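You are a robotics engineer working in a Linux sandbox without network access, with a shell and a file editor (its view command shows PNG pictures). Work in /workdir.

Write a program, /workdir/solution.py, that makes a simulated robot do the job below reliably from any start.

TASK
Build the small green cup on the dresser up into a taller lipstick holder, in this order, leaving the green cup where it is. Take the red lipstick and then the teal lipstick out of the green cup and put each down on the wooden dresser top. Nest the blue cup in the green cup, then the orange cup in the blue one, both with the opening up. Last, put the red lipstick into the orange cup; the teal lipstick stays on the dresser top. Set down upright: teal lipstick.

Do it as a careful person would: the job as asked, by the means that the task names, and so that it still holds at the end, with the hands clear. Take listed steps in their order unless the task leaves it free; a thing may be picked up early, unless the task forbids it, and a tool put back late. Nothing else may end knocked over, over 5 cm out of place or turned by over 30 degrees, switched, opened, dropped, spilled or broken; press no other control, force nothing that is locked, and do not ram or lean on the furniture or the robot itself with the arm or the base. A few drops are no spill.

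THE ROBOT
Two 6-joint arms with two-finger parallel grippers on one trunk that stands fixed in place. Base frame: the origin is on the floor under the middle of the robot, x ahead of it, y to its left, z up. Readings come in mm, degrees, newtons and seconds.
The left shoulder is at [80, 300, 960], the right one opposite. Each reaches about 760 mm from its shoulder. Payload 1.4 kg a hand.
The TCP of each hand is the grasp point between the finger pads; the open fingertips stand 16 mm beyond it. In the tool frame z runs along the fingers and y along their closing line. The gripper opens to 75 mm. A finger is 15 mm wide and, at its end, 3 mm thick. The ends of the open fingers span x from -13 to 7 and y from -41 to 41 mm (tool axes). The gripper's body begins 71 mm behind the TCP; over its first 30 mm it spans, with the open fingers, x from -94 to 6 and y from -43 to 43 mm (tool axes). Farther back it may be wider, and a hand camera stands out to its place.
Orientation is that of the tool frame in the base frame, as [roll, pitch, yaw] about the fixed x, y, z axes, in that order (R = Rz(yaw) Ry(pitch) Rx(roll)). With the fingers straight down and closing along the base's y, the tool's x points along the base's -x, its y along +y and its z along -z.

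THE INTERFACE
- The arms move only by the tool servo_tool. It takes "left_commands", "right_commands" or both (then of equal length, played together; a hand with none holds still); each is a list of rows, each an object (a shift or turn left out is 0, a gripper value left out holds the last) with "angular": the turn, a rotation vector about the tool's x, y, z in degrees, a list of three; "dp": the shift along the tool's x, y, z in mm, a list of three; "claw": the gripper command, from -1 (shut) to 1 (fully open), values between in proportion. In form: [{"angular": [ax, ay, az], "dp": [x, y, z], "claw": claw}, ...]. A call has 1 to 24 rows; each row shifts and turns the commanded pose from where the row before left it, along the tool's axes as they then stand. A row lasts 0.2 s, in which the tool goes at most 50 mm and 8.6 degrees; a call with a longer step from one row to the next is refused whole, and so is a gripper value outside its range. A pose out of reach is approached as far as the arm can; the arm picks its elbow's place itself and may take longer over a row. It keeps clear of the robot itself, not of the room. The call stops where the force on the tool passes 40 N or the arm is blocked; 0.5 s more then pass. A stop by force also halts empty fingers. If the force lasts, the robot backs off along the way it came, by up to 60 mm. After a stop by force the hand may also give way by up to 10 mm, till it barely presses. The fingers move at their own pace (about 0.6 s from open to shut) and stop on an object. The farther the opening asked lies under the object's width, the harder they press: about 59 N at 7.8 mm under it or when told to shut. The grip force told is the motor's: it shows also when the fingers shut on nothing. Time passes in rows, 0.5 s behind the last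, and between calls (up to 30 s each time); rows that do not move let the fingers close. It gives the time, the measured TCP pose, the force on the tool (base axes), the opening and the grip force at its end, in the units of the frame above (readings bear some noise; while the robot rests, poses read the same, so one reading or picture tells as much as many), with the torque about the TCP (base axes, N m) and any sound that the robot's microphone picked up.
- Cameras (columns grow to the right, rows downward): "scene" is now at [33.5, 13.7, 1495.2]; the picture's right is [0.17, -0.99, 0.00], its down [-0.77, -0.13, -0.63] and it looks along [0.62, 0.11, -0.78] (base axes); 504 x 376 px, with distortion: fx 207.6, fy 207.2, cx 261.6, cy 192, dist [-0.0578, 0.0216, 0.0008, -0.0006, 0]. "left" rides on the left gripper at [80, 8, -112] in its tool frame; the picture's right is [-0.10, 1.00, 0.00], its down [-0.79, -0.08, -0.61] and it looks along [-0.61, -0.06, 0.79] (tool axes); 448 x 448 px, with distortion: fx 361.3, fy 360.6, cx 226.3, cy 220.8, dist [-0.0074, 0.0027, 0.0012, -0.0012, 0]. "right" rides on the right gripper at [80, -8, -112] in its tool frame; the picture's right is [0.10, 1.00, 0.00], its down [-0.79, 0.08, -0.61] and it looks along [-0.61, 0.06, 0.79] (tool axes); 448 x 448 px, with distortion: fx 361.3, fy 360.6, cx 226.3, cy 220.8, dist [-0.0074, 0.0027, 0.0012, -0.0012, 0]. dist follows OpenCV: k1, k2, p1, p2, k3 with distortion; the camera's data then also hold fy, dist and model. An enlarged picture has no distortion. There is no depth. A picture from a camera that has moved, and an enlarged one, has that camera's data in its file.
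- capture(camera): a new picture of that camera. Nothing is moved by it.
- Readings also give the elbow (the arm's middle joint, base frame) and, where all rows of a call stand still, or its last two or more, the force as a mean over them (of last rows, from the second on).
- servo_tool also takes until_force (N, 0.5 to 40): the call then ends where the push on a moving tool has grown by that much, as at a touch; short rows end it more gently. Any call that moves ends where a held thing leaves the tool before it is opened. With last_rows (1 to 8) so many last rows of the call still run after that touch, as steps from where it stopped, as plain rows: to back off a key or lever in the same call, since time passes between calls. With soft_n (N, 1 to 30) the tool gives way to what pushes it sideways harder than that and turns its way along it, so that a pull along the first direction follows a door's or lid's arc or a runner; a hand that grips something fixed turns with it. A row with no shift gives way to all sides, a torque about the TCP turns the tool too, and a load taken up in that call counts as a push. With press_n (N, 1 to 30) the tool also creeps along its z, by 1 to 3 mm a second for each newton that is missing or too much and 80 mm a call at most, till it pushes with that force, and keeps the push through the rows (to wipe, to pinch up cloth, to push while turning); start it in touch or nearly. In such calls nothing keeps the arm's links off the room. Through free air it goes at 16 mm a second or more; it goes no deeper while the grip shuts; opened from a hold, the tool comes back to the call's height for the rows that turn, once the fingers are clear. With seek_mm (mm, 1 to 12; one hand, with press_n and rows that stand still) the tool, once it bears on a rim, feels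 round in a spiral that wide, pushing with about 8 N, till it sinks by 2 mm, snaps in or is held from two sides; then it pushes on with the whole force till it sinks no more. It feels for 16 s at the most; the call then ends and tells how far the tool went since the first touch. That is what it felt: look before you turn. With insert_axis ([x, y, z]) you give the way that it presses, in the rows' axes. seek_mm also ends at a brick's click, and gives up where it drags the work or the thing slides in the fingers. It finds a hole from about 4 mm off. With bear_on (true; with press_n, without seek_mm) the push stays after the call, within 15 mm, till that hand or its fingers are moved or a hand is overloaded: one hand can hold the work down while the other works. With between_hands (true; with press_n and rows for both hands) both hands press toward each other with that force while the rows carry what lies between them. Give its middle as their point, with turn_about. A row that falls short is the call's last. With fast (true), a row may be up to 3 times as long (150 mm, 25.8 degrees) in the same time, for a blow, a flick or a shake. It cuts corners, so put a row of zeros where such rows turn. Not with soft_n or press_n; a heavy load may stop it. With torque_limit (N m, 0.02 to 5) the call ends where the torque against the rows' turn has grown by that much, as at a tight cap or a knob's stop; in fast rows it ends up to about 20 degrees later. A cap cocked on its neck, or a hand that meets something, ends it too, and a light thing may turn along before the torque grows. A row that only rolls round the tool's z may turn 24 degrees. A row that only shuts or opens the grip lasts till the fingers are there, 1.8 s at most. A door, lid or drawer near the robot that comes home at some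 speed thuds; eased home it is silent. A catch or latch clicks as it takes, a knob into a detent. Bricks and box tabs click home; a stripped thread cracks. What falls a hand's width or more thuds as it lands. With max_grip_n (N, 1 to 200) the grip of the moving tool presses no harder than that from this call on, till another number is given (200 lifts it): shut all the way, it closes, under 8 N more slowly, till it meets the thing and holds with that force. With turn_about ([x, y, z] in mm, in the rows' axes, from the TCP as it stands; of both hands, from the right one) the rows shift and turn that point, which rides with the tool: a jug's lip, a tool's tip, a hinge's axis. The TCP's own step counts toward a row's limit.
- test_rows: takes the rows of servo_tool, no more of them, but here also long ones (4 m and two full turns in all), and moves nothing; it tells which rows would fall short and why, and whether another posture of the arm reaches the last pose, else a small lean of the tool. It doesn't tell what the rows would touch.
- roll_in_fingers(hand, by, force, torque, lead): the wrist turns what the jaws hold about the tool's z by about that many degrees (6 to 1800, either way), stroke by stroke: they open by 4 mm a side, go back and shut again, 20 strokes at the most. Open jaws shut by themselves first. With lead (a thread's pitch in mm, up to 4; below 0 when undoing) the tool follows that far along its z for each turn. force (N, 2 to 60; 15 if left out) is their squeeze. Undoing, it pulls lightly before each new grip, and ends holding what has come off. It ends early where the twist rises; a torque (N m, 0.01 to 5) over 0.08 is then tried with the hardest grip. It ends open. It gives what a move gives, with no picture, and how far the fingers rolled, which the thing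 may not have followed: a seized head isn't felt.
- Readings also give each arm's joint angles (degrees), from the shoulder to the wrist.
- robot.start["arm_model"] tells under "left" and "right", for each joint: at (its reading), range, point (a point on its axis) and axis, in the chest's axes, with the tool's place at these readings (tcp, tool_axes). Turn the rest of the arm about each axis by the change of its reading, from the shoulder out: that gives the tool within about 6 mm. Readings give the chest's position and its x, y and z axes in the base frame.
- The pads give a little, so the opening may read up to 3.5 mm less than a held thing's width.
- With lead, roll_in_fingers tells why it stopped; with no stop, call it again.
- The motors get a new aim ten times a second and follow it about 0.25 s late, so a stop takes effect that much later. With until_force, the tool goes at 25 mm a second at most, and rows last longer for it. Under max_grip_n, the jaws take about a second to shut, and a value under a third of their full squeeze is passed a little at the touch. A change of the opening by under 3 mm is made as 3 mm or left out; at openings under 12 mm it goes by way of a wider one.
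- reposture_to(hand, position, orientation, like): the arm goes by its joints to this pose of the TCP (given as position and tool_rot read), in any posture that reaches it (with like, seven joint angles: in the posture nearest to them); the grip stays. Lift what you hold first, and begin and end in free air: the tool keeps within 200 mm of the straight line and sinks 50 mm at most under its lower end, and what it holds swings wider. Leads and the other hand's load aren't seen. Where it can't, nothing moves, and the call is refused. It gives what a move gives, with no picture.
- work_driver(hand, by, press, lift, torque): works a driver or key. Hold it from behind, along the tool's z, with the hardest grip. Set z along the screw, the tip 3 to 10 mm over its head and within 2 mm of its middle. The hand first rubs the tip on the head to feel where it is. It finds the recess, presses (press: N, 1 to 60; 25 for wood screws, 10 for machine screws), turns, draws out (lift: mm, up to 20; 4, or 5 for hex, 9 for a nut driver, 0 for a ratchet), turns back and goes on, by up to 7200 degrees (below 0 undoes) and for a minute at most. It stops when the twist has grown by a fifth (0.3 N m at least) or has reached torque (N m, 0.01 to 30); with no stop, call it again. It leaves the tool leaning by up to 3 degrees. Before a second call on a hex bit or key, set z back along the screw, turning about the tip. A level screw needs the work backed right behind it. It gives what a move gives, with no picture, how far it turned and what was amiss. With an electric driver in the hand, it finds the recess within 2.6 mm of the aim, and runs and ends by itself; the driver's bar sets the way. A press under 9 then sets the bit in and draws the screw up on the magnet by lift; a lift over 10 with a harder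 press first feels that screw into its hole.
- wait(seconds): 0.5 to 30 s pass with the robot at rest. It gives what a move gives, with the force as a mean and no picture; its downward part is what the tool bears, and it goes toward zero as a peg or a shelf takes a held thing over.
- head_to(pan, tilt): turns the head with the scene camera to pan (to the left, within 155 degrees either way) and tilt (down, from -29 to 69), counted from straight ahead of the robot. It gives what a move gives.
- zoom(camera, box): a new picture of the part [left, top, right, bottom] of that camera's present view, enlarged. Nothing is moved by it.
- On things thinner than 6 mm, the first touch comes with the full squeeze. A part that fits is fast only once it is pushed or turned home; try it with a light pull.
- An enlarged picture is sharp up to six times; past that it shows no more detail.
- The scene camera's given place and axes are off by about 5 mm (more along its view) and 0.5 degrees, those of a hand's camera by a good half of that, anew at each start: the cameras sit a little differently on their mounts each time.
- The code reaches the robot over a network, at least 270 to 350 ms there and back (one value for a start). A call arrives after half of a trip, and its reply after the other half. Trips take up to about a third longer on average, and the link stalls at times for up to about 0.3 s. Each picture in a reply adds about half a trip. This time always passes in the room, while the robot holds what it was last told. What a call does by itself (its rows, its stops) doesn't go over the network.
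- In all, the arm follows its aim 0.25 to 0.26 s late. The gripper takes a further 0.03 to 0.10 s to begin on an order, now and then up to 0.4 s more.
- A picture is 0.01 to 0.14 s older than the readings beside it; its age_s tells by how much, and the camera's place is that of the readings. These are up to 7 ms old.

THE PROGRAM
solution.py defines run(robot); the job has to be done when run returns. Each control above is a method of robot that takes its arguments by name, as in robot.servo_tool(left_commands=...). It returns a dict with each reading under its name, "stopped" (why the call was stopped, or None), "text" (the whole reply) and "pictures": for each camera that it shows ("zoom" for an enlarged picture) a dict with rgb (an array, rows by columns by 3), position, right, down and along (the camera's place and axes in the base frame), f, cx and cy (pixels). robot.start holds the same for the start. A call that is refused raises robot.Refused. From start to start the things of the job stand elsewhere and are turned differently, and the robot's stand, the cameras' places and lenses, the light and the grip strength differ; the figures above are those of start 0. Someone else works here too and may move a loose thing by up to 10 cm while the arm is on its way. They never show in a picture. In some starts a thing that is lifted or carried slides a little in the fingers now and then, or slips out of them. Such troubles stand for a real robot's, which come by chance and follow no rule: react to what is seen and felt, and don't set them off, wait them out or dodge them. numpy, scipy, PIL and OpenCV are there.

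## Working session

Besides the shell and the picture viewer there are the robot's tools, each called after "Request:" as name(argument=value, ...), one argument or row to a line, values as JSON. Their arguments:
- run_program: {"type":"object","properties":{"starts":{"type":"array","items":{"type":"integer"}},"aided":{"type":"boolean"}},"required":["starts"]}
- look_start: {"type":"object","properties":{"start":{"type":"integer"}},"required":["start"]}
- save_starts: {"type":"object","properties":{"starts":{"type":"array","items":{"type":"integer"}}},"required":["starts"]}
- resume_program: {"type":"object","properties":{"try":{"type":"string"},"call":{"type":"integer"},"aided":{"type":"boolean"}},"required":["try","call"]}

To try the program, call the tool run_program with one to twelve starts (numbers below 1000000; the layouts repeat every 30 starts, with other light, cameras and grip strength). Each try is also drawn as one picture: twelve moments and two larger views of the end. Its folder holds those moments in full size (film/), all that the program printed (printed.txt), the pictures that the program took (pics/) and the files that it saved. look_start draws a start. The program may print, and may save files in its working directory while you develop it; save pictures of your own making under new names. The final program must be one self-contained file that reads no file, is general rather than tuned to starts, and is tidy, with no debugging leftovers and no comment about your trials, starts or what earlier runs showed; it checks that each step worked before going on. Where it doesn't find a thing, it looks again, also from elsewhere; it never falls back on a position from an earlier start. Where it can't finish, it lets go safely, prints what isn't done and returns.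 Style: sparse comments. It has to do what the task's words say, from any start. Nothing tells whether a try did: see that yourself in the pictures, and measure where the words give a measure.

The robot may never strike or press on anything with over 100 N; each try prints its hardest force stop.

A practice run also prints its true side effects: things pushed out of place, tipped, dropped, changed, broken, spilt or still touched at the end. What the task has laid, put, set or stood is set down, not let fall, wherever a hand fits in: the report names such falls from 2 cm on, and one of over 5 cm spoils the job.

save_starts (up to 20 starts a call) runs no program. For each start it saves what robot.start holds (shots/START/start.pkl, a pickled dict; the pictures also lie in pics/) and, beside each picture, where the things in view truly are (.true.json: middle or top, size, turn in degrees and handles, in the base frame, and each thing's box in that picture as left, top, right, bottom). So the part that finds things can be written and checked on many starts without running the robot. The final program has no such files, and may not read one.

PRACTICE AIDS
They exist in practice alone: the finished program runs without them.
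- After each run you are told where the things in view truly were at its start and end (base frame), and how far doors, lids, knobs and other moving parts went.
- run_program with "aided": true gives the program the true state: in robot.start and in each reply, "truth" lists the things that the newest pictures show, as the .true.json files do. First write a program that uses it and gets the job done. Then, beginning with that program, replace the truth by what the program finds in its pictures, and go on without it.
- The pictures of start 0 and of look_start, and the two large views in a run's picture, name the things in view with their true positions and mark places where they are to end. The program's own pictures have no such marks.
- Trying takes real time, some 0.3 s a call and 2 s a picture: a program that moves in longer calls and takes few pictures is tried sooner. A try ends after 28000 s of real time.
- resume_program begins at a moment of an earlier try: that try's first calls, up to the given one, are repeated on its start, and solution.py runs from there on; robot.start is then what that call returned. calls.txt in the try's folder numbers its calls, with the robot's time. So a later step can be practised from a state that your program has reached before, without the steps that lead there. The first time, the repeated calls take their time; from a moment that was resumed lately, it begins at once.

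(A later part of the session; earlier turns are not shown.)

```bash
cd /workdir/dev; cat p3_hand.py p4_arm.py
```

```text
# A finger's edge as the hand camera sees it and its corners, in tool axes, y counted from its pad.
FINGER_EDGE = np.array([(-27, 0.6, -7.7), (-5.8, 0.1, 16.3), (4.9, 0.4, 17.3), (4.9, 3.3, 17.3), (4.9, 7.8, -7.7)])
FINGER_CORNERS = np.array([(-7, -0.5, 17.5), (6, -0.5, 18), (6, 4, 18), (-7, 4, 17.5), (6, 3, -62), (6, 28, -62),
                           (-80, 2, -62), (-80, 28, -62)])
BODY_CORNERS = np.array([(x, y, z) for x in (-94, 4) for y in (-60, 60) for z in (-100, -60)])


def fingers_at(points, opening):
    return [(points + [0, opening / 2, 0]) * [1, side, 1] for side in (-1, 1)]


def true_mount(view, mount, opening):
    """Corrects the camera's place on the hand by where the fingertips appear; None if they are not clear."""
    view.pose = mount
    edge = np.vstack([a + (b - a) * (np.arange(n)[:, None] + 0.5) / n
                      for a, b, n in zip(FINGER_EDGE, FINGER_EDGE[1:], (14, 8, 5, 16))])
    span = np.arange(-22, 22.1, 0.5)
    shifts = np.stack(np.meshgrid(span, span), axis=-1).reshape(-1, 1, 2)
    slopes, found = [], []
    for side, points in zip((-1, 1), fingers_at(edge, opening)):
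        here = view.pixels(points)
        normal = unit(np.gradient(here, axis=0))[:, ::-1] * [side, -side]
        outer, inner = (view.sample(view.lab[..., 0], here + k * normal + shifts) for k in (1.2, -1.2))
        score = np.clip(outer - inner, -5, 25).mean(axis=1)
        if score.max() < 9:
            return None
        found.append(shifts[score.argmax(), 0])
        slopes.append((view.pixels(points[22] + np.eye(3)) - here[22]).T)
    offset = np.linalg.lstsq(np.vstack(slopes), np.concatenate(found), rcond=None)[0]
    if norm(np.vstack(slopes) @ offset - np.concatenate(found)) > 3:
        return None
    return mount.shifted(-offset)


def read_pose(reply, side):
    return Pose(reply[f"{side}_position"],
                Rotation.from_euler("xyz", reply[f"{side}_tool_rot"], degrees=True).as_matrix())


ERROR_DOUBT = np.diag(np.r_[np.radians([1, 1, 1.5, 2, 2.5, 3]), 7, 7, 3]) ** 2


class Arm:
    """One arm. Its poses are where the hand truly is, as far as the hand camera has shown."""

    def __init__(self, robot, side):
        self.robot, self.side = robot, side
        self.note(robot.start)
        model, joints = robot.start["arm_model"][side], [0, 1, 3, 4, 5, 6]
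        chest = Pose(robot.start["chest position"], np.array(robot.start["chest axes"]).T)
        points, axes = chest.apply(model["point"])[joints], np.array(model["axis"])[joints] @ chest.axes.T
        tool = chest @ Pose(model["tcp"], np.array(model["tool_axes"]).T)
        wrist = points[4] + axes[4] * ((points[5] - points[4]) @ axes[4])
        self.base = np.r_[points[0, :2], points[1, 2]]
        self.links = [norm(b - a) for a, b in zip([self.base, *points[1:4]], [*points[1:4], wrist])]
        self.wrist = tool.inverse().apply(wrist)
        angles, _, own_axes = self.posture(tool.p, tool.axes)
        signs = np.sign((own_axes * axes).sum(axis=1))
        room = np.array(model["range"])[joints] - np.array(model["at"])[joints, None]
        self.limits = np.sort(angles[:, None] + signs[:, None] * room, axis=1)
        # What the readings miss: an angle at each joint, and a shift between the arm and the head camera.
        self.error = np.r_[np.radians([0, -0.3, -0.5, -1, 0, 0]), 0, 0, 0]
        self.error_doubt, self.last_look = ERROR_DOUBT, self.read
        # Each joint trails its command by its sag, and by its friction in the sense of its last motion (degrees).
        self.sag, self.friction, self.sense = np.zeros(6), np.array([0.2, 0.8, 0.6, 0.6, 0.35, 0.3]), np.zeros(6)
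        self.command = self.read
        view = View(robot.start["pictures"][side])
        self.given_mount = self.read.inverse() @ view.pose
        self.mount = true_mount(view, self.given_mount, self.opening)
        self.held = None
        self.rest = Pose([300, self.base[1] * 1.15, TABLE + 110], tool_axes(np.sign(self.base[1]) * 5, 25))

    def note(self, reply):
        self.read, self.opening = read_pose(reply, self.side), reply[f"{self.side}_opening"]

    @property
    def pose(self):
        return self.read.displaced(self.error_map(self.read) @ self.error)

    def posture(self, p, axes):
        """Angles, places and axes of the joints for tool poses; the elbow's angle goes past 0 out of reach."""
        def dot(a, b):
            return (a * b).sum(axis=-1)

        def in_plane(elevation):
            return out * np.cos(elevation)[..., None] + UP * np.sin(elevation)[..., None]

        offset, upper, fore, palm = self.links
        x, z, wrist = axes[..., 0], axes[..., 2], p + axes @ self.wrist
        out = unit((wrist - self.base) * [1, 1, 0])
        side = np.cross(UP, out)
        pitch = np.arctan2(z[..., 2], dot(z, out))
        shoulder, cuff = self.base + offset * out, wrist - palm * in_plane(pitch)
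        cosine = (dot(cuff - shoulder, cuff - shoulder) - upper ** 2 - fore ** 2) / (2 * upper * fore)
        bend = np.arccos(np.clip(cosine, -1, 1))
        lift = (np.arctan2(cuff[..., 2] - shoulder[..., 2], dot(cuff - shoulder, out))
                + np.arctan2(fore * np.sin(bend), upper + fore * np.cos(bend)))
        swivel = np.cross(side, in_plane(pitch))
        angles = [np.arctan2(out[..., 1], out[..., 0]), lift, 3 * np.maximum(cosine - 1, 0) - bend, pitch - lift + bend,
                  -np.arcsin(np.clip(dot(z, side), -1, 1)), np.arctan2(dot(np.cross(swivel, x), z), dot(swivel, x))]
        places = [self.base + 0 * out, shoulder, shoulder + upper * in_plane(lift), cuff, wrist, wrist]
        return (np.degrees(np.stack(angles, axis=-1)), np.stack(places, axis=-2),
                np.stack([UP + 0 * out, -side, -side, -side, swivel, z], axis=-2))

    def strain(self, angles):
        """A cost that grows as joints near their ends or the elbow straightens."""
        room = np.minimum(angles - self.limits[:, 0], self.limits[:, 1] - angles).min(axis=-1)
        return shortfall(room - 4, 10) + 2 * shortfall(-angles[..., 2] - 16, 22) + 0.15 * (angles[..., 4] / 60) ** 2

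    def error_map(self, pose):
        _, places, axes = self.posture(pose.p, pose.axes)
        return np.hstack([np.vstack([np.cross(axes, pose.p - places).T, axes.T]), np.eye(6, 3)])

    def as_read(self, pose):
        read = pose
        for _ in range(4):
            read = pose.displaced(-self.error_map(read) @ self.error)
        return read

    def angles(self, pose):
        return self.posture(pose.p, pose.axes)[0]

    def command_for(self, read):
        return read.displaced(self.error_map(read)[:, :6] @ np.radians(self.sag + self.friction * self.sense))

    def move(self, waypoints, pace=25, learn=True):
        """Takes the hand through the waypoints, easing in and out of each leg; pace is in mm a row."""
        rows, pose = [], self.read
        for goal in map(self.as_read, waypoints):
            start = pose
            shift, degrees = start.gap(goal)
            count = int(np.ceil(max(shift / pace, degrees / min(6, pace / 4 + 1), 1e-3)))
            steps = np.ones(count) if count < 3 else np.r_[0.3, 0.7, np.ones(count - 2), 0.7, 0.3]
            for part in np.cumsum(steps) / steps.sum():
                before, pose = self.angles(pose), start.toward(goal, part)
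                self.sense = np.clip(self.sense + (self.angles(pose) - before) / 0.12, -1, 1)
                rows += self.rows_to(self.command_for(pose))
        for first in range(0, len(rows), 24):
            reply = self.robot.servo_tool(**{f"{self.side}_commands": rows[first:first + 24]})
            self.note(reply)
            stopped = reply["stopped"] or next((key for key in reply if "out of reach" in key), None)
            if stopped:
                self.note(self.robot.wait(seconds=0.5))
                self.command = self.command_for(self.read)
                raise Setback(f"the {self.side} arm was stopped ({stopped})")
        if learn:
            miss = np.clip(self.angles(pose) - self.angles(self.read), -1, 1) * self.sense ** 2
            self.sag = np.clip(self.sag + 0.25 * miss, -2, 2)
            self.friction = np.clip(self.friction + 0.25 * miss * self.sense, 0.05, 2)

    def rows_to(self, command):
        start, rows = self.command, []
        shift, degrees = start.gap(command)
        count = int(max(shift / 48, degrees / 8.3)) + 1
        for i in range(count):
            pose = start.toward(command, (i + 1) / count)
            step, self.command = self.command.inverse() @ pose, pose
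            rows.append({"dp": step.p.tolist(), "angular": np.degrees(turn_vector(step.axes)).tolist()})
        return rows

    def miss(self, pose):
        """How far the hand is off the pose, in mm; its height counts for less, its turn for 1 mm a degree."""
        return max(norm((pose.p - self.pose.p) * [1, 1, 0.6]), pose.gap(self.pose)[1])

    def home_in(self, pose, pace=10):
        for attempt in range(4):
            if self.miss(pose) > 1.2 + 0.25 * attempt:
                self.move([pose], pace)

    def lower(self, depth):
        """Sinks in small steps, that far at most, till the load bears on something and the joints stall."""
        start = self.pose
        heights = [start.p[2]]
        for way in np.arange(2.5, depth + 2.5, 2.5):
            self.move([start.shifted(-way * UP)], learn=False)
            heights.append(self.pose.p[2])
            if len(heights) > 2 and heights[-3] - heights[-1] < 2.2 and heights[-1] > start.p[2] - way + 3:
                self.move([self.pose], learn=False)
                return True
        return False

    def holding_at(self, middle):
        """The pose, turned as little as may be, in which the held thing stands upright with its middle there."""
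        axes = self.pose.axes
        axes = turn_onto(axes @ self.held.axis, UP) @ axes
        return Pose(middle - axes @ self.held.middle, axes)

    def grip(self, opening, **options):
        rows = [{"claw": float(np.clip(opening / 37.5 - 1, -1, 1))}]
        self.note(self.robot.servo_tool(**{f"{self.side}_commands": rows}, **options))

    def view(self):
        """A picture of the hand camera, placed in tool axes, with the hand itself masked."""
        view = View(self.robot.capture(camera=self.side)["pictures"][self.side])
        self.read = view.pose @ self.given_mount.inverse()
        if self.mount is None and self.opening > 70:
            self.mount = true_mount(view, self.given_mount, self.opening)
        view.pose = self.mount or self.given_mount
        for corners in [*fingers_at(FINGER_CORNERS, self.opening), BODY_CORNERS]:
            view.hide(corners)
        return view

    def look(self, things, focus=()):
        """Learns from a picture where the hand and what it holds truly are. Fails if the focus is not seen."""
        view = self.view()
        hand, mount = self.pose, view.pose
        if self.held:
            self.find_held(view, [thing.moved(hand.inverse()) for thing in things])
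        shift, degrees = self.read.gap(self.last_look)
        loosen = min(0.25 + shift / 400 + degrees / 60, 1.0)
        error_doubt = self.error_doubt + np.diag(np.r_[np.radians([0.4, 0.4, 0.5, 1, 1, 1]), 2, 2, 2] * loosen) ** 2
        error_map = self.error_map(self.read)
        play = error_map @ error_doubt @ error_map.T

        def besides(group):
            load = [self.held.moved(view.pose @ mount.inverse())] if self.held else []
            return [thing for thing in things if thing.name not in {t.name for t in group}] + load

        def fit(group, reaches):
            return view.fit(group, besides(group), hand, mount, play, reaches)

        view.pose = hand @ mount
        in_sight = [thing for thing in things if view.outline_count(thing, besides([])) > 25]
        main = [thing for thing in in_sight if thing in focus] if focus else in_sight[:1]
        if not main:
            return False
        pixel = view.pixels(main[0].middle)
        blur = view.f[0] * np.sqrt(np.trace(play[:3, :3])) / norm(main[0].middle - view.pose.p)
        shift = view.best_shift(main, besides(main), reach=float(np.clip(4 * blur, 24, 90)))
        depth = view.pose.inverse().apply(main[0].middle)[2]
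        view.pose = view.pose.shifted((view.rays(pixel) - view.rays(pixel + shift)) * depth)
        group = [copy.copy(thing) for thing in main]
        matches = fit(group, (12, 9, 7, 5, 4, 3, 3))
        scores = [0.6 * share + 0.4 * view.overlap(thing, besides(group) + [t for t in group if t is not thing])
                  for thing, (share, _) in zip(group, matches)]
        twist = hand.twist_to(view.pose @ mount.inverse())
        self.last = scores, twist @ np.linalg.solve(play, twist)
        if min(scores) < 0.35 or max(scores) < 0.5 or twist @ np.linalg.solve(play, twist) > 40:
            if focus:
                raise Setback(f"the {focus[0].name} one is not where it was")
            return False
        rest = [copy.copy(thing) for thing in in_sight if thing not in main]
        if rest:
            before = view.pose, view.covariance
            wider = [copy.copy(thing) for thing in group] + rest
            more = fit(wider, (20, 14, 9, 6, 4, 3, 3))
            if min(share for share, _ in more[len(main):]) > 0.4 and more[0][0] > matches[0][0] - 0.1:
                group = wider
            else:
                view.pose, view.covariance = before
        for thing, fitted in zip(main, group):
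            thing.middle, thing.axis = fitted.middle, fitted.axis
        gain = error_doubt @ error_map.T @ np.linalg.inv(play)
        self.error = self.error + gain @ hand.twist_to(view.pose @ mount.inverse())
        self.error_doubt = error_doubt - gain @ (play - view.covariance[-6:, -6:]) @ gain.T
        self.last_look = self.read
        return True

    def find_held(self, view, others):
        """Takes the held thing to be where it was in the fingers, unless the picture shows that it has slid."""
        steady, slid = self.held.with_doubt([0.7, 0.5, 0.7], 0.5), self.held.with_doubt([6, 1, 6], [2, 8, 2])
        pixel, depth = view.pixels(slid.middle), view.pose.inverse().apply(slid.middle)[2]
        shift = view.best_shift([slid], others, reach=40, step=2)
        slid.middle = slid.middle + (view.rays(pixel + shift) - view.rays(pixel)) * depth * [1, 0, 1]
        (steady_share, _), = view.fit([steady], others, reaches=(5, 4, 3, 3))
        (slid_share, _), = view.fit([slid], others, reaches=(16, 12, 9, 7, 5, 4, 3, 3))
        self.last_held = steady_share, slid_share, angle(steady.axis, slid.axis), norm(steady.middle - slid.middle)
        if max(steady_share, slid_share) < 0.3:
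            raise Setback(f"the {steady.name} one is not seen in the hand")
        self.held = slid if slid_share > steady_share + 0.12 else steady
```

```bash
cd /workdir/dev; cat p5_survey.py p7_job.py
```

```text
def placed(name, middle, axis=UP, holder=None):
    """A thing at rest, with the doubt that goes with the way it rests."""
    thing = Thing(name, middle, axis)
    thing.holder = holder
    if holder:
        thing.doubt = doubt([8, 8, 1], 8) if name in LIPSTICKS else doubt([2, 2, 8], 4)
    else:
        thing.doubt = doubt([10, 10, 0.3], 0.2) if abs(thing.axis[2]) > 0.9 else doubt([10, 10, 0.3], [1, 1, 15])
    return thing


def lying(name, place, azimuth):
    thing = Thing(name, place)
    taper = (thing.radius - thing.profile[2, 0]) / thing.height * (name in CUPS)
    return placed(name, [*place[:2], TABLE + thing.radius - taper * thing.height / 2], heading(azimuth) + taper * UP)


def stands_free(thing, others):
    """Whether a thing that is said to rest on the dresser keeps out of the others."""
    core = thing.middle + np.outer([-0.4, 0, 0.4], thing.axis) * thing.height
    return bool(thing.holder) or all(other.distance(core).min() > 0.4 * thing.radius for other in others)


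class Ground:
    """The dresser top as the head camera shows it: bare wood, and room that other things may fill."""
    CELL = 5.0
    LOW = np.array([350.0, -550.0, TABLE])

    def __init__(self, view, things):
        x, y, z = (low + self.CELL * np.arange(n) for low, n in zip(self.LOW, (110, 230, 44)))
        points = np.stack(np.meshgrid(x, y, z, indexing="ij"), axis=-1)
        bare = view.masks["wood"].astype(np.uint8)
        for thing in things:
            hull = cv2.convexHull(view.pixels(thing.corners()).astype(np.int32))
            cv2.fillConvexPoly(bare, hull, 1)
            cv2.polylines(bare, [hull], True, 1, 9)
        bare = cv2.morphologyEx(bare, cv2.MORPH_OPEN, np.ones((3, 3), np.uint8))
        free = view.sample(bare, view.pixels(points).reshape(len(x), -1, 2)).reshape(points.shape[:3]) > 0.5
        wood = free[..., 0]
        runs = ndimage.minimum_filter1d(wood, 9, axis=0)
        self.edge = float(np.median(x[runs.argmax(axis=0)[runs.any(axis=0)]]))
        on_top = (x > self.edge + 5)[:, None]
        filled = np.logical_and.accumulate(~free, axis=2) & on_top[..., None]
        self.room = ndimage.distance_transform_edt(~filled) * self.CELL
        self.bare = ndimage.distance_transform_edt(wood & on_top) * self.CELL
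        self.places = points[:, :, 0]

    def lookup(self, field, points):
        index = np.round((points[..., :field.ndim] - self.LOW[:field.ndim]) / self.CELL).astype(int)
        return field[tuple(np.moveaxis(np.clip(index, 0, np.array(field.shape) - 1), -1, 0))]

    def height(self, points):
        """How far the points are from the dresser and its handles."""
        return np.hypot(np.maximum(points[..., 2] - TABLE, 0), np.maximum(self.edge - 50 - points[..., 0], 0)) \
            + np.minimum(points[..., 2] - TABLE, 0) * (points[..., 0] > self.edge - 50)


class Head:
    def __init__(self, robot):
        self.robot, self.shift, self.aim = robot, None, None

    def turn_to(self, pan, tilt):
        if self.aim != (pan, tilt):
            self.robot.head_to(pan=pan, tilt=tilt)
            self.robot.wait(seconds=0.5)
            self.wide = View(self.robot.capture(camera="scene")["pictures"]["scene"])
            self.aim = (pan, tilt)

    def zoom(self, point, width):
        half = np.array([width, width * self.wide.size[1] / self.wide.size[0]]) / 2
        middle = np.clip(self.wide.pixels(point), half, self.wide.size - half)
        box = [int(v) for v in np.r_[middle - half, middle + half]]
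        view = View(self.robot.zoom(camera="scene", box=box)["pictures"]["zoom"])
        if self.shift is not None:
            view.pose = view.pose.shifted(self.shift)
        return view

    def guesses(self, view, name, found, near=None):
        """Ways in which the thing could lie under the patches of its colour, the likeliest first."""
        shape = Thing(name, np.zeros(3))
        cups = [cup for cup in found if cup.name in CUPS and cup.lean < 30]
        guesses = [placed(name, cup.seat(name), cup.axis, cup.name) for cup in cups if (name, cup.name) in SEAT]
        mask = ndimage.binary_opening(view.masks[name], np.ones((3, 3)))
        mask = ndimage.binary_closing(mask, np.ones((7, 7))).astype(np.uint8)
        count, labels, stats, middles = cv2.connectedComponentsWithStats(mask)
        for i in 1 + np.argsort(-stats[1:, 4])[:8]:
            place = view.at_height(middles[i], TABLE + 30)
            scale = view.f[0] / norm(place - view.pose.p)
            fill = stats[i, 4] / scale ** 2 / (2 * shape.radius * shape.height)
            if not 0.06 < fill < 3 or not 350 < place[0] < 950 or (near is not None and norm(place - near) > 90):
                continue
            rows, columns = np.nonzero(labels == i)
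            upper = rows <= rows.min() + 1.3 * shape.radius * scale
            crown = np.array([columns[upper].mean(), rows.min() + 0.72 * shape.radius * scale])
            inset = (shape.height - CAP_LENGTH) / 2 * (name in LIPSTICKS)
            guesses.append(placed(name, view.at_height(middles[i], TABLE + shape.height / 2 + inset) - inset * UP))
            if name in CUPS:
                guesses.append(placed(name, guesses[-1].middle, -UP))
            else:
                guesses.append(placed(name, view.at_height(crown, TABLE + shape.height) - UP * shape.height / 2))
                for cup in cups:
                    top = view.at_height(crown, cup.seat(name)[2] + shape.height / 2)
                    if norm((top - cup.middle)[:2]) < 55:
                        for foot in (top - UP * shape.height, cup.seat(name) - UP * shape.height / 2):
                            if norm((foot - cup.middle)[:2]) < 20:
                                guesses.append(placed(name, (top + foot) / 2, top - foot, cup.name))
            for azimuth in range(0, 360, 20):
                place = view.at_height(middles[i], TABLE + shape.radius) - inset * heading(azimuth)
                guesses.append(lying(name, place, azimuth))
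        guesses = [guess for guess in guesses if stands_free(guess, found)]
        scores = [view.overlap(guess, found, cells=24) + 0.08 * (guess.lean < 30) for guess in guesses]
        return [guesses[i] for i in np.argsort(scores)[::-1] if scores[i] > 0.2]

    def find(self, overview, name, found, views):
        """The thing as a close view shows it, and that view; None if there is no such thing."""
        tried = []
        for rough in self.guesses(overview, name, found):
            if len(tried) == 3:
                break
            if any(norm(rough.middle - place) < 70 for place in tried):
                continue
            tried.append(rough.middle)
            view = next((v for v in views if (np.abs(v.pixels(rough.corners()) - v.size / 2) < v.size / 2 - 25).all()), None)
            if view is None:
                view = self.zoom(rough.middle, 84)
                views.append(view)
            guesses = self.guesses(view, name, found, rough.middle)
            upright, fallen = ([g for g in guesses if (g.lean < 30) == kind][:4] for kind in (True, False))
            best, best_score = None, 0.5
            for guess in upright + fallen:
                (share, _), = view.fit([guess], found, reaches=(12, 8, 5, 4, 3))
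                score = 0.5 * share + 0.5 * view.overlap(guess, found) + 0.05 * (guess.lean < 30)
                if score > best_score and stands_free(guess, found):
                    best, best_score = guess, score
            if best:
                return best, view
        return None

    def survey(self):
        """Finds the things and the free ground; what is not found is looked for from other angles."""
        found, views_of = [], {}
        ground = None
        for pan, tilt, width in ((3, 48, 250), (25, 50, 250), (-25, 50, 250)):
            self.turn_to(pan, tilt)
            middle = heading(pan) * 620 + UP * TABLE
            overview, views = self.zoom(middle, width), []
            for name in ("green", "blue", "orange", "teal", "red"):
                result = None if name in views_of else self.find(overview, name, found, views)
                if result:
                    found.append(result[0])
                    views_of[name] = result[1]
            if self.shift is None:
                self.calibrate(found, views_of, [overview, *views])
            ground = ground or Ground(overview, found)
            if len(found) == len(PROFILES):
                break
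        for thing in found:
            view = views_of[thing.name]
            if thing.name in LIPSTICKS and thing.lean < 11:
                # So slight a lean cannot last.
                thing.middle, thing.axis = thing.top - UP * thing.height / 2, UP
                thing.doubt = doubt([5, 5, 1], 0.2)
            view.fit([thing], [other for other in found if other is not thing], reaches=(5, 4, 3, 3))
            thing.doubt = 2 * view.covariance[:6, :6] + doubt([1.5, 1.5, 0.5], 0.3)
        return {thing.name: thing for thing in found}, ground

    def calibrate(self, found, views_of, views):
        """Corrects the camera's distance from the dresser top by the sizes at which the cups appear."""
        shifts = []
        for cup in found:
            if cup.name in CUPS and cup.lean < 5 and not cup.holder:
                view, loose = views_of[cup.name], cup.with_doubt(20, 0.2)
                view.fit([loose], [other for other in found if other is not cup], reaches=(5, 4, 3, 3))
                ray = loose.middle - view.pose.p
                shifts.append(ray / ray[2] * (cup.middle[2] - loose.middle[2]))
        self.shift = np.median(shifts, axis=0) if shifts else np.zeros(3)
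        for view in views:
            view.pose = view.pose.shifted(self.shift)
        for thing in found:
            ray = thing.middle + self.shift - views[0].pose.p
            thing.middle = thing.middle + self.shift - ray / ray[2] * self.shift[2]


class Job:
    def __init__(self, robot):
        self.head = Head(robot)
        self.arms = [Arm(robot, side) for side in ("left", "right")]
        self.things, self.plan = {}, None

    def survey(self):
        self.things, ground = self.head.survey()
        self.plan = Planner(self.things, ground)

    def next_step(self):
        """The thing to move next and the cup that it goes into, None standing for the dresser top."""
        missing = [name for name in PROFILES if name not in self.things]
        if missing:
            raise Setback(f"the {missing[0]} one is not to be seen")
        red, teal, blue, orange = (self.things[name] for name in ("red", "teal", "blue", "orange"))
        stacked = blue.holder == "green" and orange.holder == "blue"
        if red.holder and not (stacked and red.holder == "orange"):
            return "red", None
        if teal.holder or teal.lean > 10:
            return "teal", None
        if orange.holder and not stacked:
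            return "orange", None
        for name, cup in (("blue", "green"), ("orange", "blue"), ("red", "orange")):
            if self.things[name].holder != cup:
                return name, cup
        return None

    def goals(self, thing, cup):
        if cup:
            return self.things[cup].seat(thing.name)[None], [0]
        later = [self.plan.swept(self.arms, name, "green") for name in ("blue", "orange", "red")
                 if name != thing.name and not self.things[name].holder]
        return self.plan.spots(thing, later + [self.plan.shadow(self.head.wide.pose.p)])

    def transfer(self, name, cup):
        thing = self.things[name]
        middles, extra = self.goals(thing, cup)
        cost, arm, pick, _ = self.plan.transfer(self.arms, thing, middles, extra, cup)
        if cost > 30:
            raise Setback(f"no hand can take the {name} one")
        self.take(arm, thing, pick)
        if cup:
            self.put_in(arm, self.things[cup])
        else:
            self.put_down(arm, middles, extra)
        arm.move(self.plan.route(arm, arm.rest), pace=35)

    def company(self, thing):
        """The thing, and whatever is in one stack with it."""
        def root(other):
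            return root(self.things[other.holder]) if other.holder else other

        return [thing] + [other for other in self.plan.others(thing.name) if root(other) is root(thing)]

    def take(self, arm, thing, pick):
        offset = pick.p - thing.top
        everything, focus = list(self.things.values()), self.company(thing)

        def goal(back):
            return Pose(thing.top + offset - back * pick.axes[:, 2], pick.axes)

        arm.move(self.plan.route(arm, goal(STANDOFF + 15)))
        arm.look(everything, focus)
        arm.move([goal(28)], pace=15)
        arm.look(everything, focus)
        for _ in range(4):
            arm.home_in(goal(0))
            arm.look(everything, focus)
            if arm.miss(goal(0)) < 2:
                break
        arm.grip(0, max_grip_n=14 if thing.name in CUPS else 20)
        if abs(arm.opening - 2 * thing.radius + 2) > 6:
            raise Setback(f"the fingers have not closed on the {thing.name} one")
        rise = self.plan.rise(thing)
        arm.held = thing.moved(arm.pose.inverse())
        arm.held.middle[1] = 0
        del self.things[thing.name]
        arm.move([arm.pose.shifted(rise * UP)], pace=12)
        arm.look(list(self.things.values()))

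    def put_down(self, arm, middles, extra):
        put, _ = self.plan.placing(arm, arm.held, middles, extra, None)
        middle = put.apply(arm.held.middle)
        arm.move(self.plan.route(arm, put.shifted(30 * UP)), pace=20)
        arm.look(list(self.things.values()))
        arm.move([arm.holding_at(middle + 9 * UP)], pace=8)
        arm.look(list(self.things.values()))
        self.let_go(arm, middle, None)

    def put_in(self, arm, cup):
        name = arm.held.name
        everything, focus = list(self.things.values()), self.company(cup)
        put, _ = self.plan.placing(arm, arm.held, cup.seat(name)[None], [0], cup.name)
        depth = (cup.top - cup.seat(name))[2] + arm.held.height / 2
        hover = put.shifted((depth + 18) * UP)
        arm.move(self.plan.route(arm, self.plan.lookout(arm, hover, cup)), pace=20)
        if not arm.look(everything, focus):
            raise Setback(f"the {cup.name} one is out of the hand camera's sight")
        put, _ = self.plan.placing(arm, arm.held, cup.seat(name)[None], [0], cup.name)
        arm.move([put.shifted((depth + 18) * UP)], pace=15)
        for _ in range(4):
            arm.home_in(arm.holding_at(cup.seat(name) + (depth + 7) * UP))
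            arm.look(everything, focus)
            if arm.miss(arm.holding_at(cup.seat(name) + (depth + 7) * UP)) < (2 if name in CUPS else 4):
                break
        arm.move([arm.holding_at(cup.seat(name) + 7 * UP)], pace=5)
        arm.look(everything, focus)
        self.let_go(arm, cup.seat(name), cup.name)

    def let_go(self, arm, middle, holder):
        arm.lower(arm.pose.apply(arm.held.middle)[2] - middle[2] + 14)
        thing, arm.held = placed(arm.held.name, middle, UP, holder), None
        arm.grip(75)
        here = arm.pose
        arm.move([here.shifted(-STANDOFF * here.axes[:, 2])], pace=12)
        self.things[thing.name] = thing

    def recover(self):
        for arm in self.arms:
            if arm.pose.gap(arm.rest)[0] > 40:
                arm.held = None
                arm.grip(75)
                here = arm.pose
                arm.move([here.shifted(-40 * here.axes[:, 2])], pace=12)
                arm.move(self.plan.route(arm, arm.rest), pace=35)

    def work(self):
        for arm in self.arms:
            arm.move([arm.rest])
        for _ in range(9):
            try:
                self.survey()
                step = self.next_step()
                if not step:
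                    return
                self.transfer(*step)
            except Setback as setback:
                print(f"Looking again: {setback}.")
                self.recover()


def run(robot):
    Job(robot).work()
```

```bash
cd /workdir/dev; cat p6_plan.py wrap.py mk.sh dbg.py show.py t12.py
```

```text
PLATE = [(6, 17.5), (6, 10), (6, 2), (6, -8), (6, -20), (6, -35), (6, -50), (0, 17.3), (-6, 17),
         (-12, 10), (-19, 1), (-27, -8), (-43, -26), (-60, -45)]
# Rows of x, y, z in tool axes, a radius and the clearance wanted.
BODY = np.array([(x, y, z, 0, 18) for x in (-94, -45, 5) for y in (-58, -20, 20, 58) for z in (-62, -100)]
                + [(80, 0, -111, 15, 26), (45, 0, -108, 14, 22), (-44, 0, -135, 40, 18), (-44, 0, -190, 45, 18)])
STANDOFF = 60.0


def finger_points(narrow, wide):
    """Points, as in BODY, on fingers that sweep between the two openings."""
    return np.array([(x, side * y, z, 0, 3 + (17.5 - z) / 10) for x, z in PLATE for side in (-1, 1)
                     for y in np.linspace(narrow / 2, wide / 2 + np.interp(z, (-62, -8, 17), (25, 8, 3.3)),
                                          2 + int((wide - narrow) / 16))])


def load_points(held):
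    corners = held.corners(8)
    return np.column_stack([corners, np.zeros(len(corners)), np.full(len(corners), 14)])


def grasps(thing):
    """Tool poses that take the thing by its top end, and what each costs for being a slight hold."""
    bites, depths = ((9,), (12, 16, 20)) if thing.name in CUPS else ((3, 6, 9), (11, 16, 22))
    spin, tilt, bite, depth = (v.ravel() for v in np.meshgrid(
        np.radians(np.arange(0, 360, 7.5)), np.radians(np.arange(15, 81, 5)), bites, depths))
    ahead, sin, cos = thing.ring(spin), np.sin(tilt)[:, None], np.cos(tilt)[:, None]
    y, z = np.cross(thing.axis, ahead), ahead * sin - thing.axis * cos
    p = thing.top + thing.axis * (6 * sin + 17.5 * cos - depth[:, None]) + ahead * (bite[:, None] - 6 * cos - 17 * sin)
    slight = 0.6 * ((bites[-1] - bite) / 6) ** 2 + 0.6 * ((depths[-1] - depth) / 11) ** 2
    return p, np.stack([np.cross(y, z), y, z], axis=-1), np.round(np.degrees(tilt)), slight


class Planner:
    """Rates tool poses by the arm's reach and by the room that hand and load keep."""

    def __init__(self, things, ground):
        self.things, self.ground = things, ground

    def others(self, name):
        return [thing for thing in self.things.values() if thing.name != name]

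    def cost(self, arm, p, axes, points, things, resting=False):
        cost = arm.strain(arm.posture(p, axes)[0])
        good = cost < 8
        world = p[good, None] + points[:, :3] @ np.swapaxes(axes[good], 1, 2)
        radius, want = points[:, 3], points[:, 4]
        room = self.ground.lookup(self.ground.room, world) - 2 - radius
        gaps = [thing.distance(world) - radius for thing in things]
        gaps += [self.ground.height(world) - radius, np.maximum(room, world[..., 2] - radius - TABLE - 30)]
        cost[good] += sum(shortfall(gap, want).max(axis=1, initial=0) for gap in gaps)
        cost[good] += 0.2 * np.minimum(shortfall(room, want), 1).max(axis=1, initial=0)
        cost[~good] += 50
        return cost

    def contact_cost(self, arm, p, axes, thing, rise):
        """The cost of gripping or letting go of the thing at these poses, with the way there and away."""
        others, width = self.others(thing.name), 2 * thing.radius
        back = -axes[..., 2]
        stages = ((p, finger_points(width, 75)), (p + 0.4 * STANDOFF * back, finger_points(75, 75)),
                  (p + STANDOFF * back, finger_points(75, 75)), (p + rise * UP, finger_points(width, width)))
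        return np.max([self.cost(arm, at, axes, np.vstack([fingers, BODY]), others) for at, fingers in stages], axis=0)

    def rise(self, thing):
        """How far the thing has to be lifted to come clear."""
        below = self.things[thing.holder].top[2] if thing.holder else TABLE + 10
        return below + 15 - thing.corners()[:, 2].min()

    def placing(self, arm, held, middles, extra, holder):
        """The best of the tool poses that stand the held thing upright at one of the middles, and its cost."""
        upright = turn_onto(held.axis, UP)
        facing = np.degrees(np.arctan2(*upright[1::-1, 2]))
        axes = turn(np.outer(np.radians(np.arange(-90, 91, 7.5) - facing), UP)) @ upright
        p = (middles[:, None] - axes @ held.middle).reshape(-1, 3)
        axes, extra = np.tile(axes, (len(middles), 1, 1)), np.repeat(extra, len(axes))
        some = np.argsort(arm.strain(arm.posture(p, axes)[0]) + extra)[:250]
        goal = placed(held.name, middles[0], UP, holder)
        cost = self.contact_cost(arm, p[some], axes[some], goal, self.rise(goal)) + extra[some]
        best = some[cost.argmin()]
        return Pose(p[best], axes[best]), cost.min()

    def transfer(self, arms, thing, middles, extra, holder):
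        """The best arm, its pose for taking the thing and its pose for putting it down."""
        p, axes, tilts, slight = grasps(thing)
        options = []
        for arm in arms:
            cost = arm.strain(arm.posture(p, axes)[0]) + slight + 50
            some = cost < 58
            cost[some] = self.contact_cost(arm, p[some], axes[some], thing, self.rise(thing)) + slight[some]
            for tilt in np.unique(tilts):
                i = np.argmin(np.where(tilts == tilt, cost, np.inf))
                options.append((cost[i], arm, Pose(p[i], axes[i])))
        best = (np.inf,)
        for cost, arm, pick in sorted(options, key=lambda option: option[0]):
            if cost < best[0]:
                put, more = self.placing(arm, thing.moved(pick.inverse()), middles, extra, holder)
                best = min(best, (cost + more, arm, pick, put), key=lambda option: option[0])
        return best

    def spots(self, thing, later=()):
        """Free places on the bare wood for the thing, and their costs; `later` are the moves to come."""
        ground = self.ground
        places = ground.places[::3, ::3].reshape(-1, 3)
        way = np.linalg.norm((places - thing.middle)[:, :2], axis=1)
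        margin = np.min([ground.lookup(ground.bare, places)]
                        + [other.distance(places + 20 * UP) for other in self.others(thing.name)], axis=0) - thing.radius
        good = (margin > 12) & (way < 350)
        if not good.any():
            raise Setback("there is no free place on the dresser top")
        middles = places[good] + UP * thing.height / 2
        cost = 2 * shortfall(margin[good], 50) + way[good] / 400
        shape = Thing(thing.name, np.zeros(3))
        for points in later:
            gap = shape.distance(points - middles[:, None]).min(axis=1)
            cost += np.minimum(shortfall(gap, 45), 1.5)
        some = np.argsort(cost)[:60]
        return middles[some], cost[some]

    def swept(self, arms, name, holder):
        """Points that hand and load will pass when that thing is put into that cup."""
        thing = self.things[name]
        _, _, pick, put = self.transfer(arms, thing, self.things[holder].seat(name)[None], [0], holder)
        points = np.vstack([BODY[:, :3], finger_points(75, 75)[::4, :3], thing.moved(pick.inverse()).corners(4)])
        poses = [pose.shifted(-back * pose.axes[:, 2]) for pose in (pick, put) for back in (0, STANDOFF)]
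        poses += [pick.toward(put, part).shifted(30 * UP) for part in np.linspace(0, 1, 7)]
        return np.vstack([pose.apply(points) for pose in poses])

    def shadow(self, eye):
        """Points that the finished stack will hide from the head camera."""
        corners = np.vstack([self.things["green"].corners(6) + height * UP for height in (0, 70)])
        points = np.vstack([corners + way * unit(corners - eye) for way in range(0, 200, 25)])
        return points[points[:, 2] > TABLE]

    def rate(self, arm, poses):
        points = [BODY, finger_points(arm.opening, arm.opening)] + ([load_points(arm.held)] if arm.held else [])
        points = np.vstack(points)
        points[:, 4] += 8
        things = self.others(arm.held.name if arm.held else None)
        return self.cost(arm, np.array([pose.p for pose in poses]), np.array([pose.axes for pose in poses]), points, things)

    def route(self, arm, goal):
        """Waypoints to the goal: straight there, or by way of higher places or ones nearer to the shoulder."""
        start, options = arm.pose, []
        for rise in (None, 0, 25, 50, 85, 130):
            for pull in (0, 40, 90) if rise is not None else (0,):
                vias = [] if rise is None else [
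                    Pose([*(end.p - pull * unit((end.p - arm.base) * [1, 1, 0]))[:2], max(start.p[2], goal.p[2]) + rise], end.axes)
                    for end in (start, goal)]
                path = [start, *vias, goal]
                legs = [(a, b, max(a.gap(b)[0], 2 * a.gap(b)[1])) for a, b in zip(path, path[1:])]
                poses = [a.toward(b, part) for a, b, length in legs for part in np.linspace(0, 1, int(length / 15) + 2)]
                cost = self.rate(arm, poses)
                options.append((cost.max() + 0.05 * cost.sum() + sum(leg[2] for leg in legs) / 600,
                                [b for _, b, length in legs if length > 0.5]))
        return min(options, key=lambda option: option[0])[1]

    def lookout(self, arm, hover, cup):
        """A pose near the hovering one from which the hand camera sees the cup past the load."""
        ahead, side = unit(hover.axes[:, 2] * [1, 1, 0]), hover.axes[:, 1]
        offsets = (65, -65, 50, -50) if arm.held.name in CUPS else (35, -35)
        poses = [hover.shifted(y * side - back * ahead + up * UP) for y in offsets for back in (75, 55, 95) for up in (0, 20)]
        start = arm.pose.p
        cost = self.rate(arm, poses) + [norm(pose.p - start) / 1000 + 0.02 * i for i, pose in enumerate(poses)]
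        return poses[cost.argmin()]




# ---- dev only
import pickle, traceback, time
_run = run
LOG, NOTES = [], []
class Spy:
    def __init__(s, robot): s._r = robot; s.start = robot.start; s.Refused = robot.Refused; s.n = 0; s.truth = robot.start.get('truth')
    def __getattr__(s, name):
        def call(**kw):
            r = getattr(s._r, name)(**kw); s.n += 1
            LOG.append((name, kw, r))
            if r.get('truth'): s.truth = r['truth']
            if r.get('stopped'): print('  STOP', s.n, r['stopped'])
            return r
        return call
def trace(cls, name, fmt):
    f = getattr(cls, name)
    def g(self, *a, **k):
        try:
            r = f(self, *a, **k)
        except Setback as e:
            print(f'  [{len(LOG)}] {name} setback: {e}', getattr(self, 'last', '') if name == 'look' else ''); raise
        t = fmt(self, r, *a, **k)
        if t: print(f'[{len(LOG)}] {t}')
        return r
    setattr(cls, name, g)
def r1(v): return np.round(np.asarray(v, float), 1).tolist()
def azt(P): z = P.axes[:, 2]; return f'{r1(P.p)} az {np.degrees(np.arctan2(z[1], z[0])):.0f} tilt {np.degrees(np.arccos(-z[2])):.0f}'
trace(Job, 'survey', lambda s, r: 'survey ' + ' '.join(f'{n}:{t.holder}{r1(t.middle)}/{t.lean:.0f}' for n, t in s.things.items()))
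trace(Job, 'take', lambda s, r, arm, thing, pick: f'took {thing.name} {arm.side} {azt(pick)} opening {arm.opening}')
trace(Job, 'let_go', lambda s, r, arm, m, h: f'let go at {r1(m)} in {h}')
SPY = [None]
def true_of(name):
    T = SPY[0].truth or []
    c = [t for t in T if t['name'] == ('dosing cup' if name == 'blue' else 'stacking cup' if name in CUPS else 'lid')]
    return c
def held_text(s):
    if not s.held: return ''
    h = s.held.moved(s.pose); t = f' held {r1(s.held.middle)} lean {h.lean:.1f} {np.round(s.last_held, 2).tolist()}'
    c = true_of(h.name); m = h.middle if h.name in CUPS else h.top - 24 * h.axis
    if c:
        k = min(c, key=lambda k: norm(k['centre'] - m)); t += f" TRUE-est {r1(k['centre'] - m)} tilt {k['tilt']}"
    return t
trace(Arm, 'look', lambda s, r, things, focus=(): f'  look {r} {azt(s.pose)} err {r1(s.pose.p - s.read.p)}' + (f' sc {np.round(s.last[0], 2).tolist()} chi {s.last[1]:.0f}' if r else '') + held_text(s))
trace(Arm, 'move', lambda s, r, w, pace=0, learn=True: learn and f'    move {len(w)} miss {r1(s.pose.p - w[-1].p)} {s.pose.gap(w[-1])[1]:.1f}')
_lower = Arm.lower
def lower(s, depth):
    n = len(LOG); z = s.pose.p[2]; dz = z - s.read.p[2]
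    r = _lower(s, depth)
    print(f'[{len(LOG)}]     lower {r} of {depth:.1f}:', r1([l[2][s.side + '_position'][2] + dz - z for l in LOG[n:]]), 'middle', r1(s.pose.apply(s.held.middle)))
    return r
Arm.lower = lower
_print = print
TRACE = []
def print(*a, **k):
    TRACE.append(' '.join(map(str, a)))
    if type(SPY[0]._r).__name__ == 'Replay' or not TRACE[-1].lstrip().startswith('['): _print(*a)
def run(robot):
    spy = SPY[0] = Spy(robot)
    try:
        _run(spy)
    except Exception:
        print(traceback.format_exc())
    finally:
        if type(robot).__name__ != 'Replay':
            for _, _, r in LOG:
                for p in r.get('pictures', {}).values(): p['rgb'] = None
                r.pop('text', None)
            open('trace.txt', 'w').write('\n'.join(TRACE) + '\n')
            pickle.dump((dict(robot.start), LOG), open('log.pkl', 'wb'))
#!/bin/bash
cd /workdir/dev
if [ "$1" = final ]; then cat p[0-9]_*.py > ../solution.py; else cat p[0-9]_*.py wrap.py > ../solution.py; fi
python3 -m py_compile ../solution.py && wc -l ../solution.py
import pickle,cv2,numpy as np,sys
import glob
def lib():
    g={}
    exec(compile(''.join(open(f).read() for f in sorted(glob.glob('/workdir/dev/p[0-9]_*.py'))),'lib','exec'),g); return g
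globals().update(lib())
def load(s,run='007'): return pickle.load(open(f'/workdir/runs/{run}_start{s}/log.pkl','rb'))
def draw(v,things,scale=1,flip=False,crop=None,text=None):
    im=v.rgb[...,::-1].copy(); im[v.hidden>0]=im[v.hidden>0]//2+40
    im=cv2.resize(im,None,fx=scale,fy=scale,interpolation=cv2.INTER_CUBIC)
    for t in things:
        p,n,f,w=v.edges(t,things,3)
        for u,ff,ww in zip(v.pixels(p),f,w):
            ok=ww>0 and np.linalg.norm(u-ff)<1.5
            q=(u+.5)*scale-.5
            cv2.circle(im,(int(round(q[0])),int(round(q[1]))),1 if scale>1.2 else 0,(255,255,255) if ok else (255,0,255),-1)
    if crop:
        c=v.pixels(np.mean([t.middle for t in things],0))*scale
        im=cv2.getRectSubPix(im,crop,(float(round(c[0])),float(round(c[1]))))
    if flip: im=np.ascontiguousarray(im[::-1,::-1])
    if text: cv2.putText(im,text,(3,14),0,0.45,(0,255,255),1)
    return im
def sheet(ims,n,fn='/workdir/pics/z.png'):
    h=max(i.shape[0] for i in ims); w=max(i.shape[1] for i in ims)
    ims=[np.pad(i,((0,h-i.shape[0]),(0,w-i.shape[1]),(0,0))) for i in ims]
    ims+= [np.zeros_like(ims[0])]*(-len(ims)%n)
    cv2.imwrite(fn,np.vstack([np.hstack(ims[i:i+n]) for i in range(0,len(ims),n)]))
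def truth_things(T,red_first=None):
    out={}
    lids=[]
    for t in T:
        if t['name']=='dosing cup': out['blue']=Thing('blue',t['centre'])
        if t['name']=='stacking cup':
            n='green' if t['size'][0]>62 else 'orange'; out[n]=Thing(n,t['centre'])
            if n=='green': yaw=t['yaw']
    for n in out: out[n].middle[2]=TABLE+out[n].height/2
    g=out['green'].middle
    for n,sg in (('red',1),('teal',-1)):
        out[n]=Thing(n,g+sg*11.4*heading(yaw+90)); out[n].middle[2]=921-out[n].height/2
    return out
def load2(name):
    st,log=pickle.load(open(glob.glob(f'/workdir/runs/{name}*/log.pkl')[0],'rb'))
    files=iter(sorted(glob.glob(glob.glob(f'/workdir/runs/{name}*/pics')[0]+'/*.png'),key=lambda f:int(f.split('/')[-1].split('_')[0]))[3:])
    for _,_,r in log:
        for p in r.get('pictures',{}).values():
            if p['rgb'] is None: p['rgb']=np.ascontiguousarray(cv2.imread(next(files))[...,::-1])
    return st,log
class Replay:
    replay=True
    class Refused(Exception): pass
    class End(BaseException): pass
    def __init__(s,name,upto=10**9): s.start,s.log=load2(name); s.n=0; s.upto=upto
    def __getattr__(s,name):
        def call(**kw):
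            if s.n>=min(len(s.log),s.upto) or s.log[s.n][0]!=name: raise Replay.End(f'diverged at {s.n+1} {name}')
            s.n+=1; return s.log[s.n-1][2]
        return call
import json
def pic(run,n):
    f=glob.glob(f'/workdir/runs/{run}*/pics/{n:03d}_*.png')[0]
    d=json.load(open(f[:-4]+'.json')); d['rgb']=np.ascontiguousarray(cv2.imread(f)[...,::-1]); return d
import sys,glob,cv2,numpy as np
from dbg import sheet
run=glob.glob(f'/workdir/runs/{sys.argv[1]}*')[0]; ims=[]
for n in sys.argv[3:]:
    f=glob.glob(f'{run}/pics/{int(n):03d}_*.png')[0]; im=cv2.imread(f)
    if 'left' in f or 'right' in f: im=np.ascontiguousarray(im[::-1,::-1])
    cv2.putText(im,n,(3,14),0,0.5,(0,255,255),1); ims.append(im)
sheet(ims,int(sys.argv[2]))
from dbg import *
st,log=load2(sys.argv[1]); lo,hi=int(sys.argv[2]),int(sys.argv[3])
class R: start=st
arms={h:Arm(R,h) for h in ('left','right')}
cmd={h:read_pose(st,h) for h in arms}; h='left'; np.set_printoptions(suppress=True,linewidth=200,precision=1,floatmode='fixed')
for i,(n,kw,r) in enumerate(log,1):
    if n=='servo_tool':
        h='left' if 'left_commands' in kw else 'right'
        for row in kw[h+'_commands']: cmd[h]=cmd[h]@Pose(row.get('dp',[0,0,0]),turn(np.radians(row.get('angular',[0,0,0]))))
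    if lo<=i<=hi and h+'_position' in r:
        p=read_pose(r,h); a=arms[h]
        qc=a.posture(cmd[h].p,cmd[h].axes)[0]; q=a.posture(p.p,p.axes)[0]
        print(i,n[:4],len(kw.get(h+'_commands',[])),r['clock'],'cmd',cmd[h].p,'read',p.p,'qlag',qc-q,'q',q,'F',r[h+'_force'],r[h+'_opening'])
```

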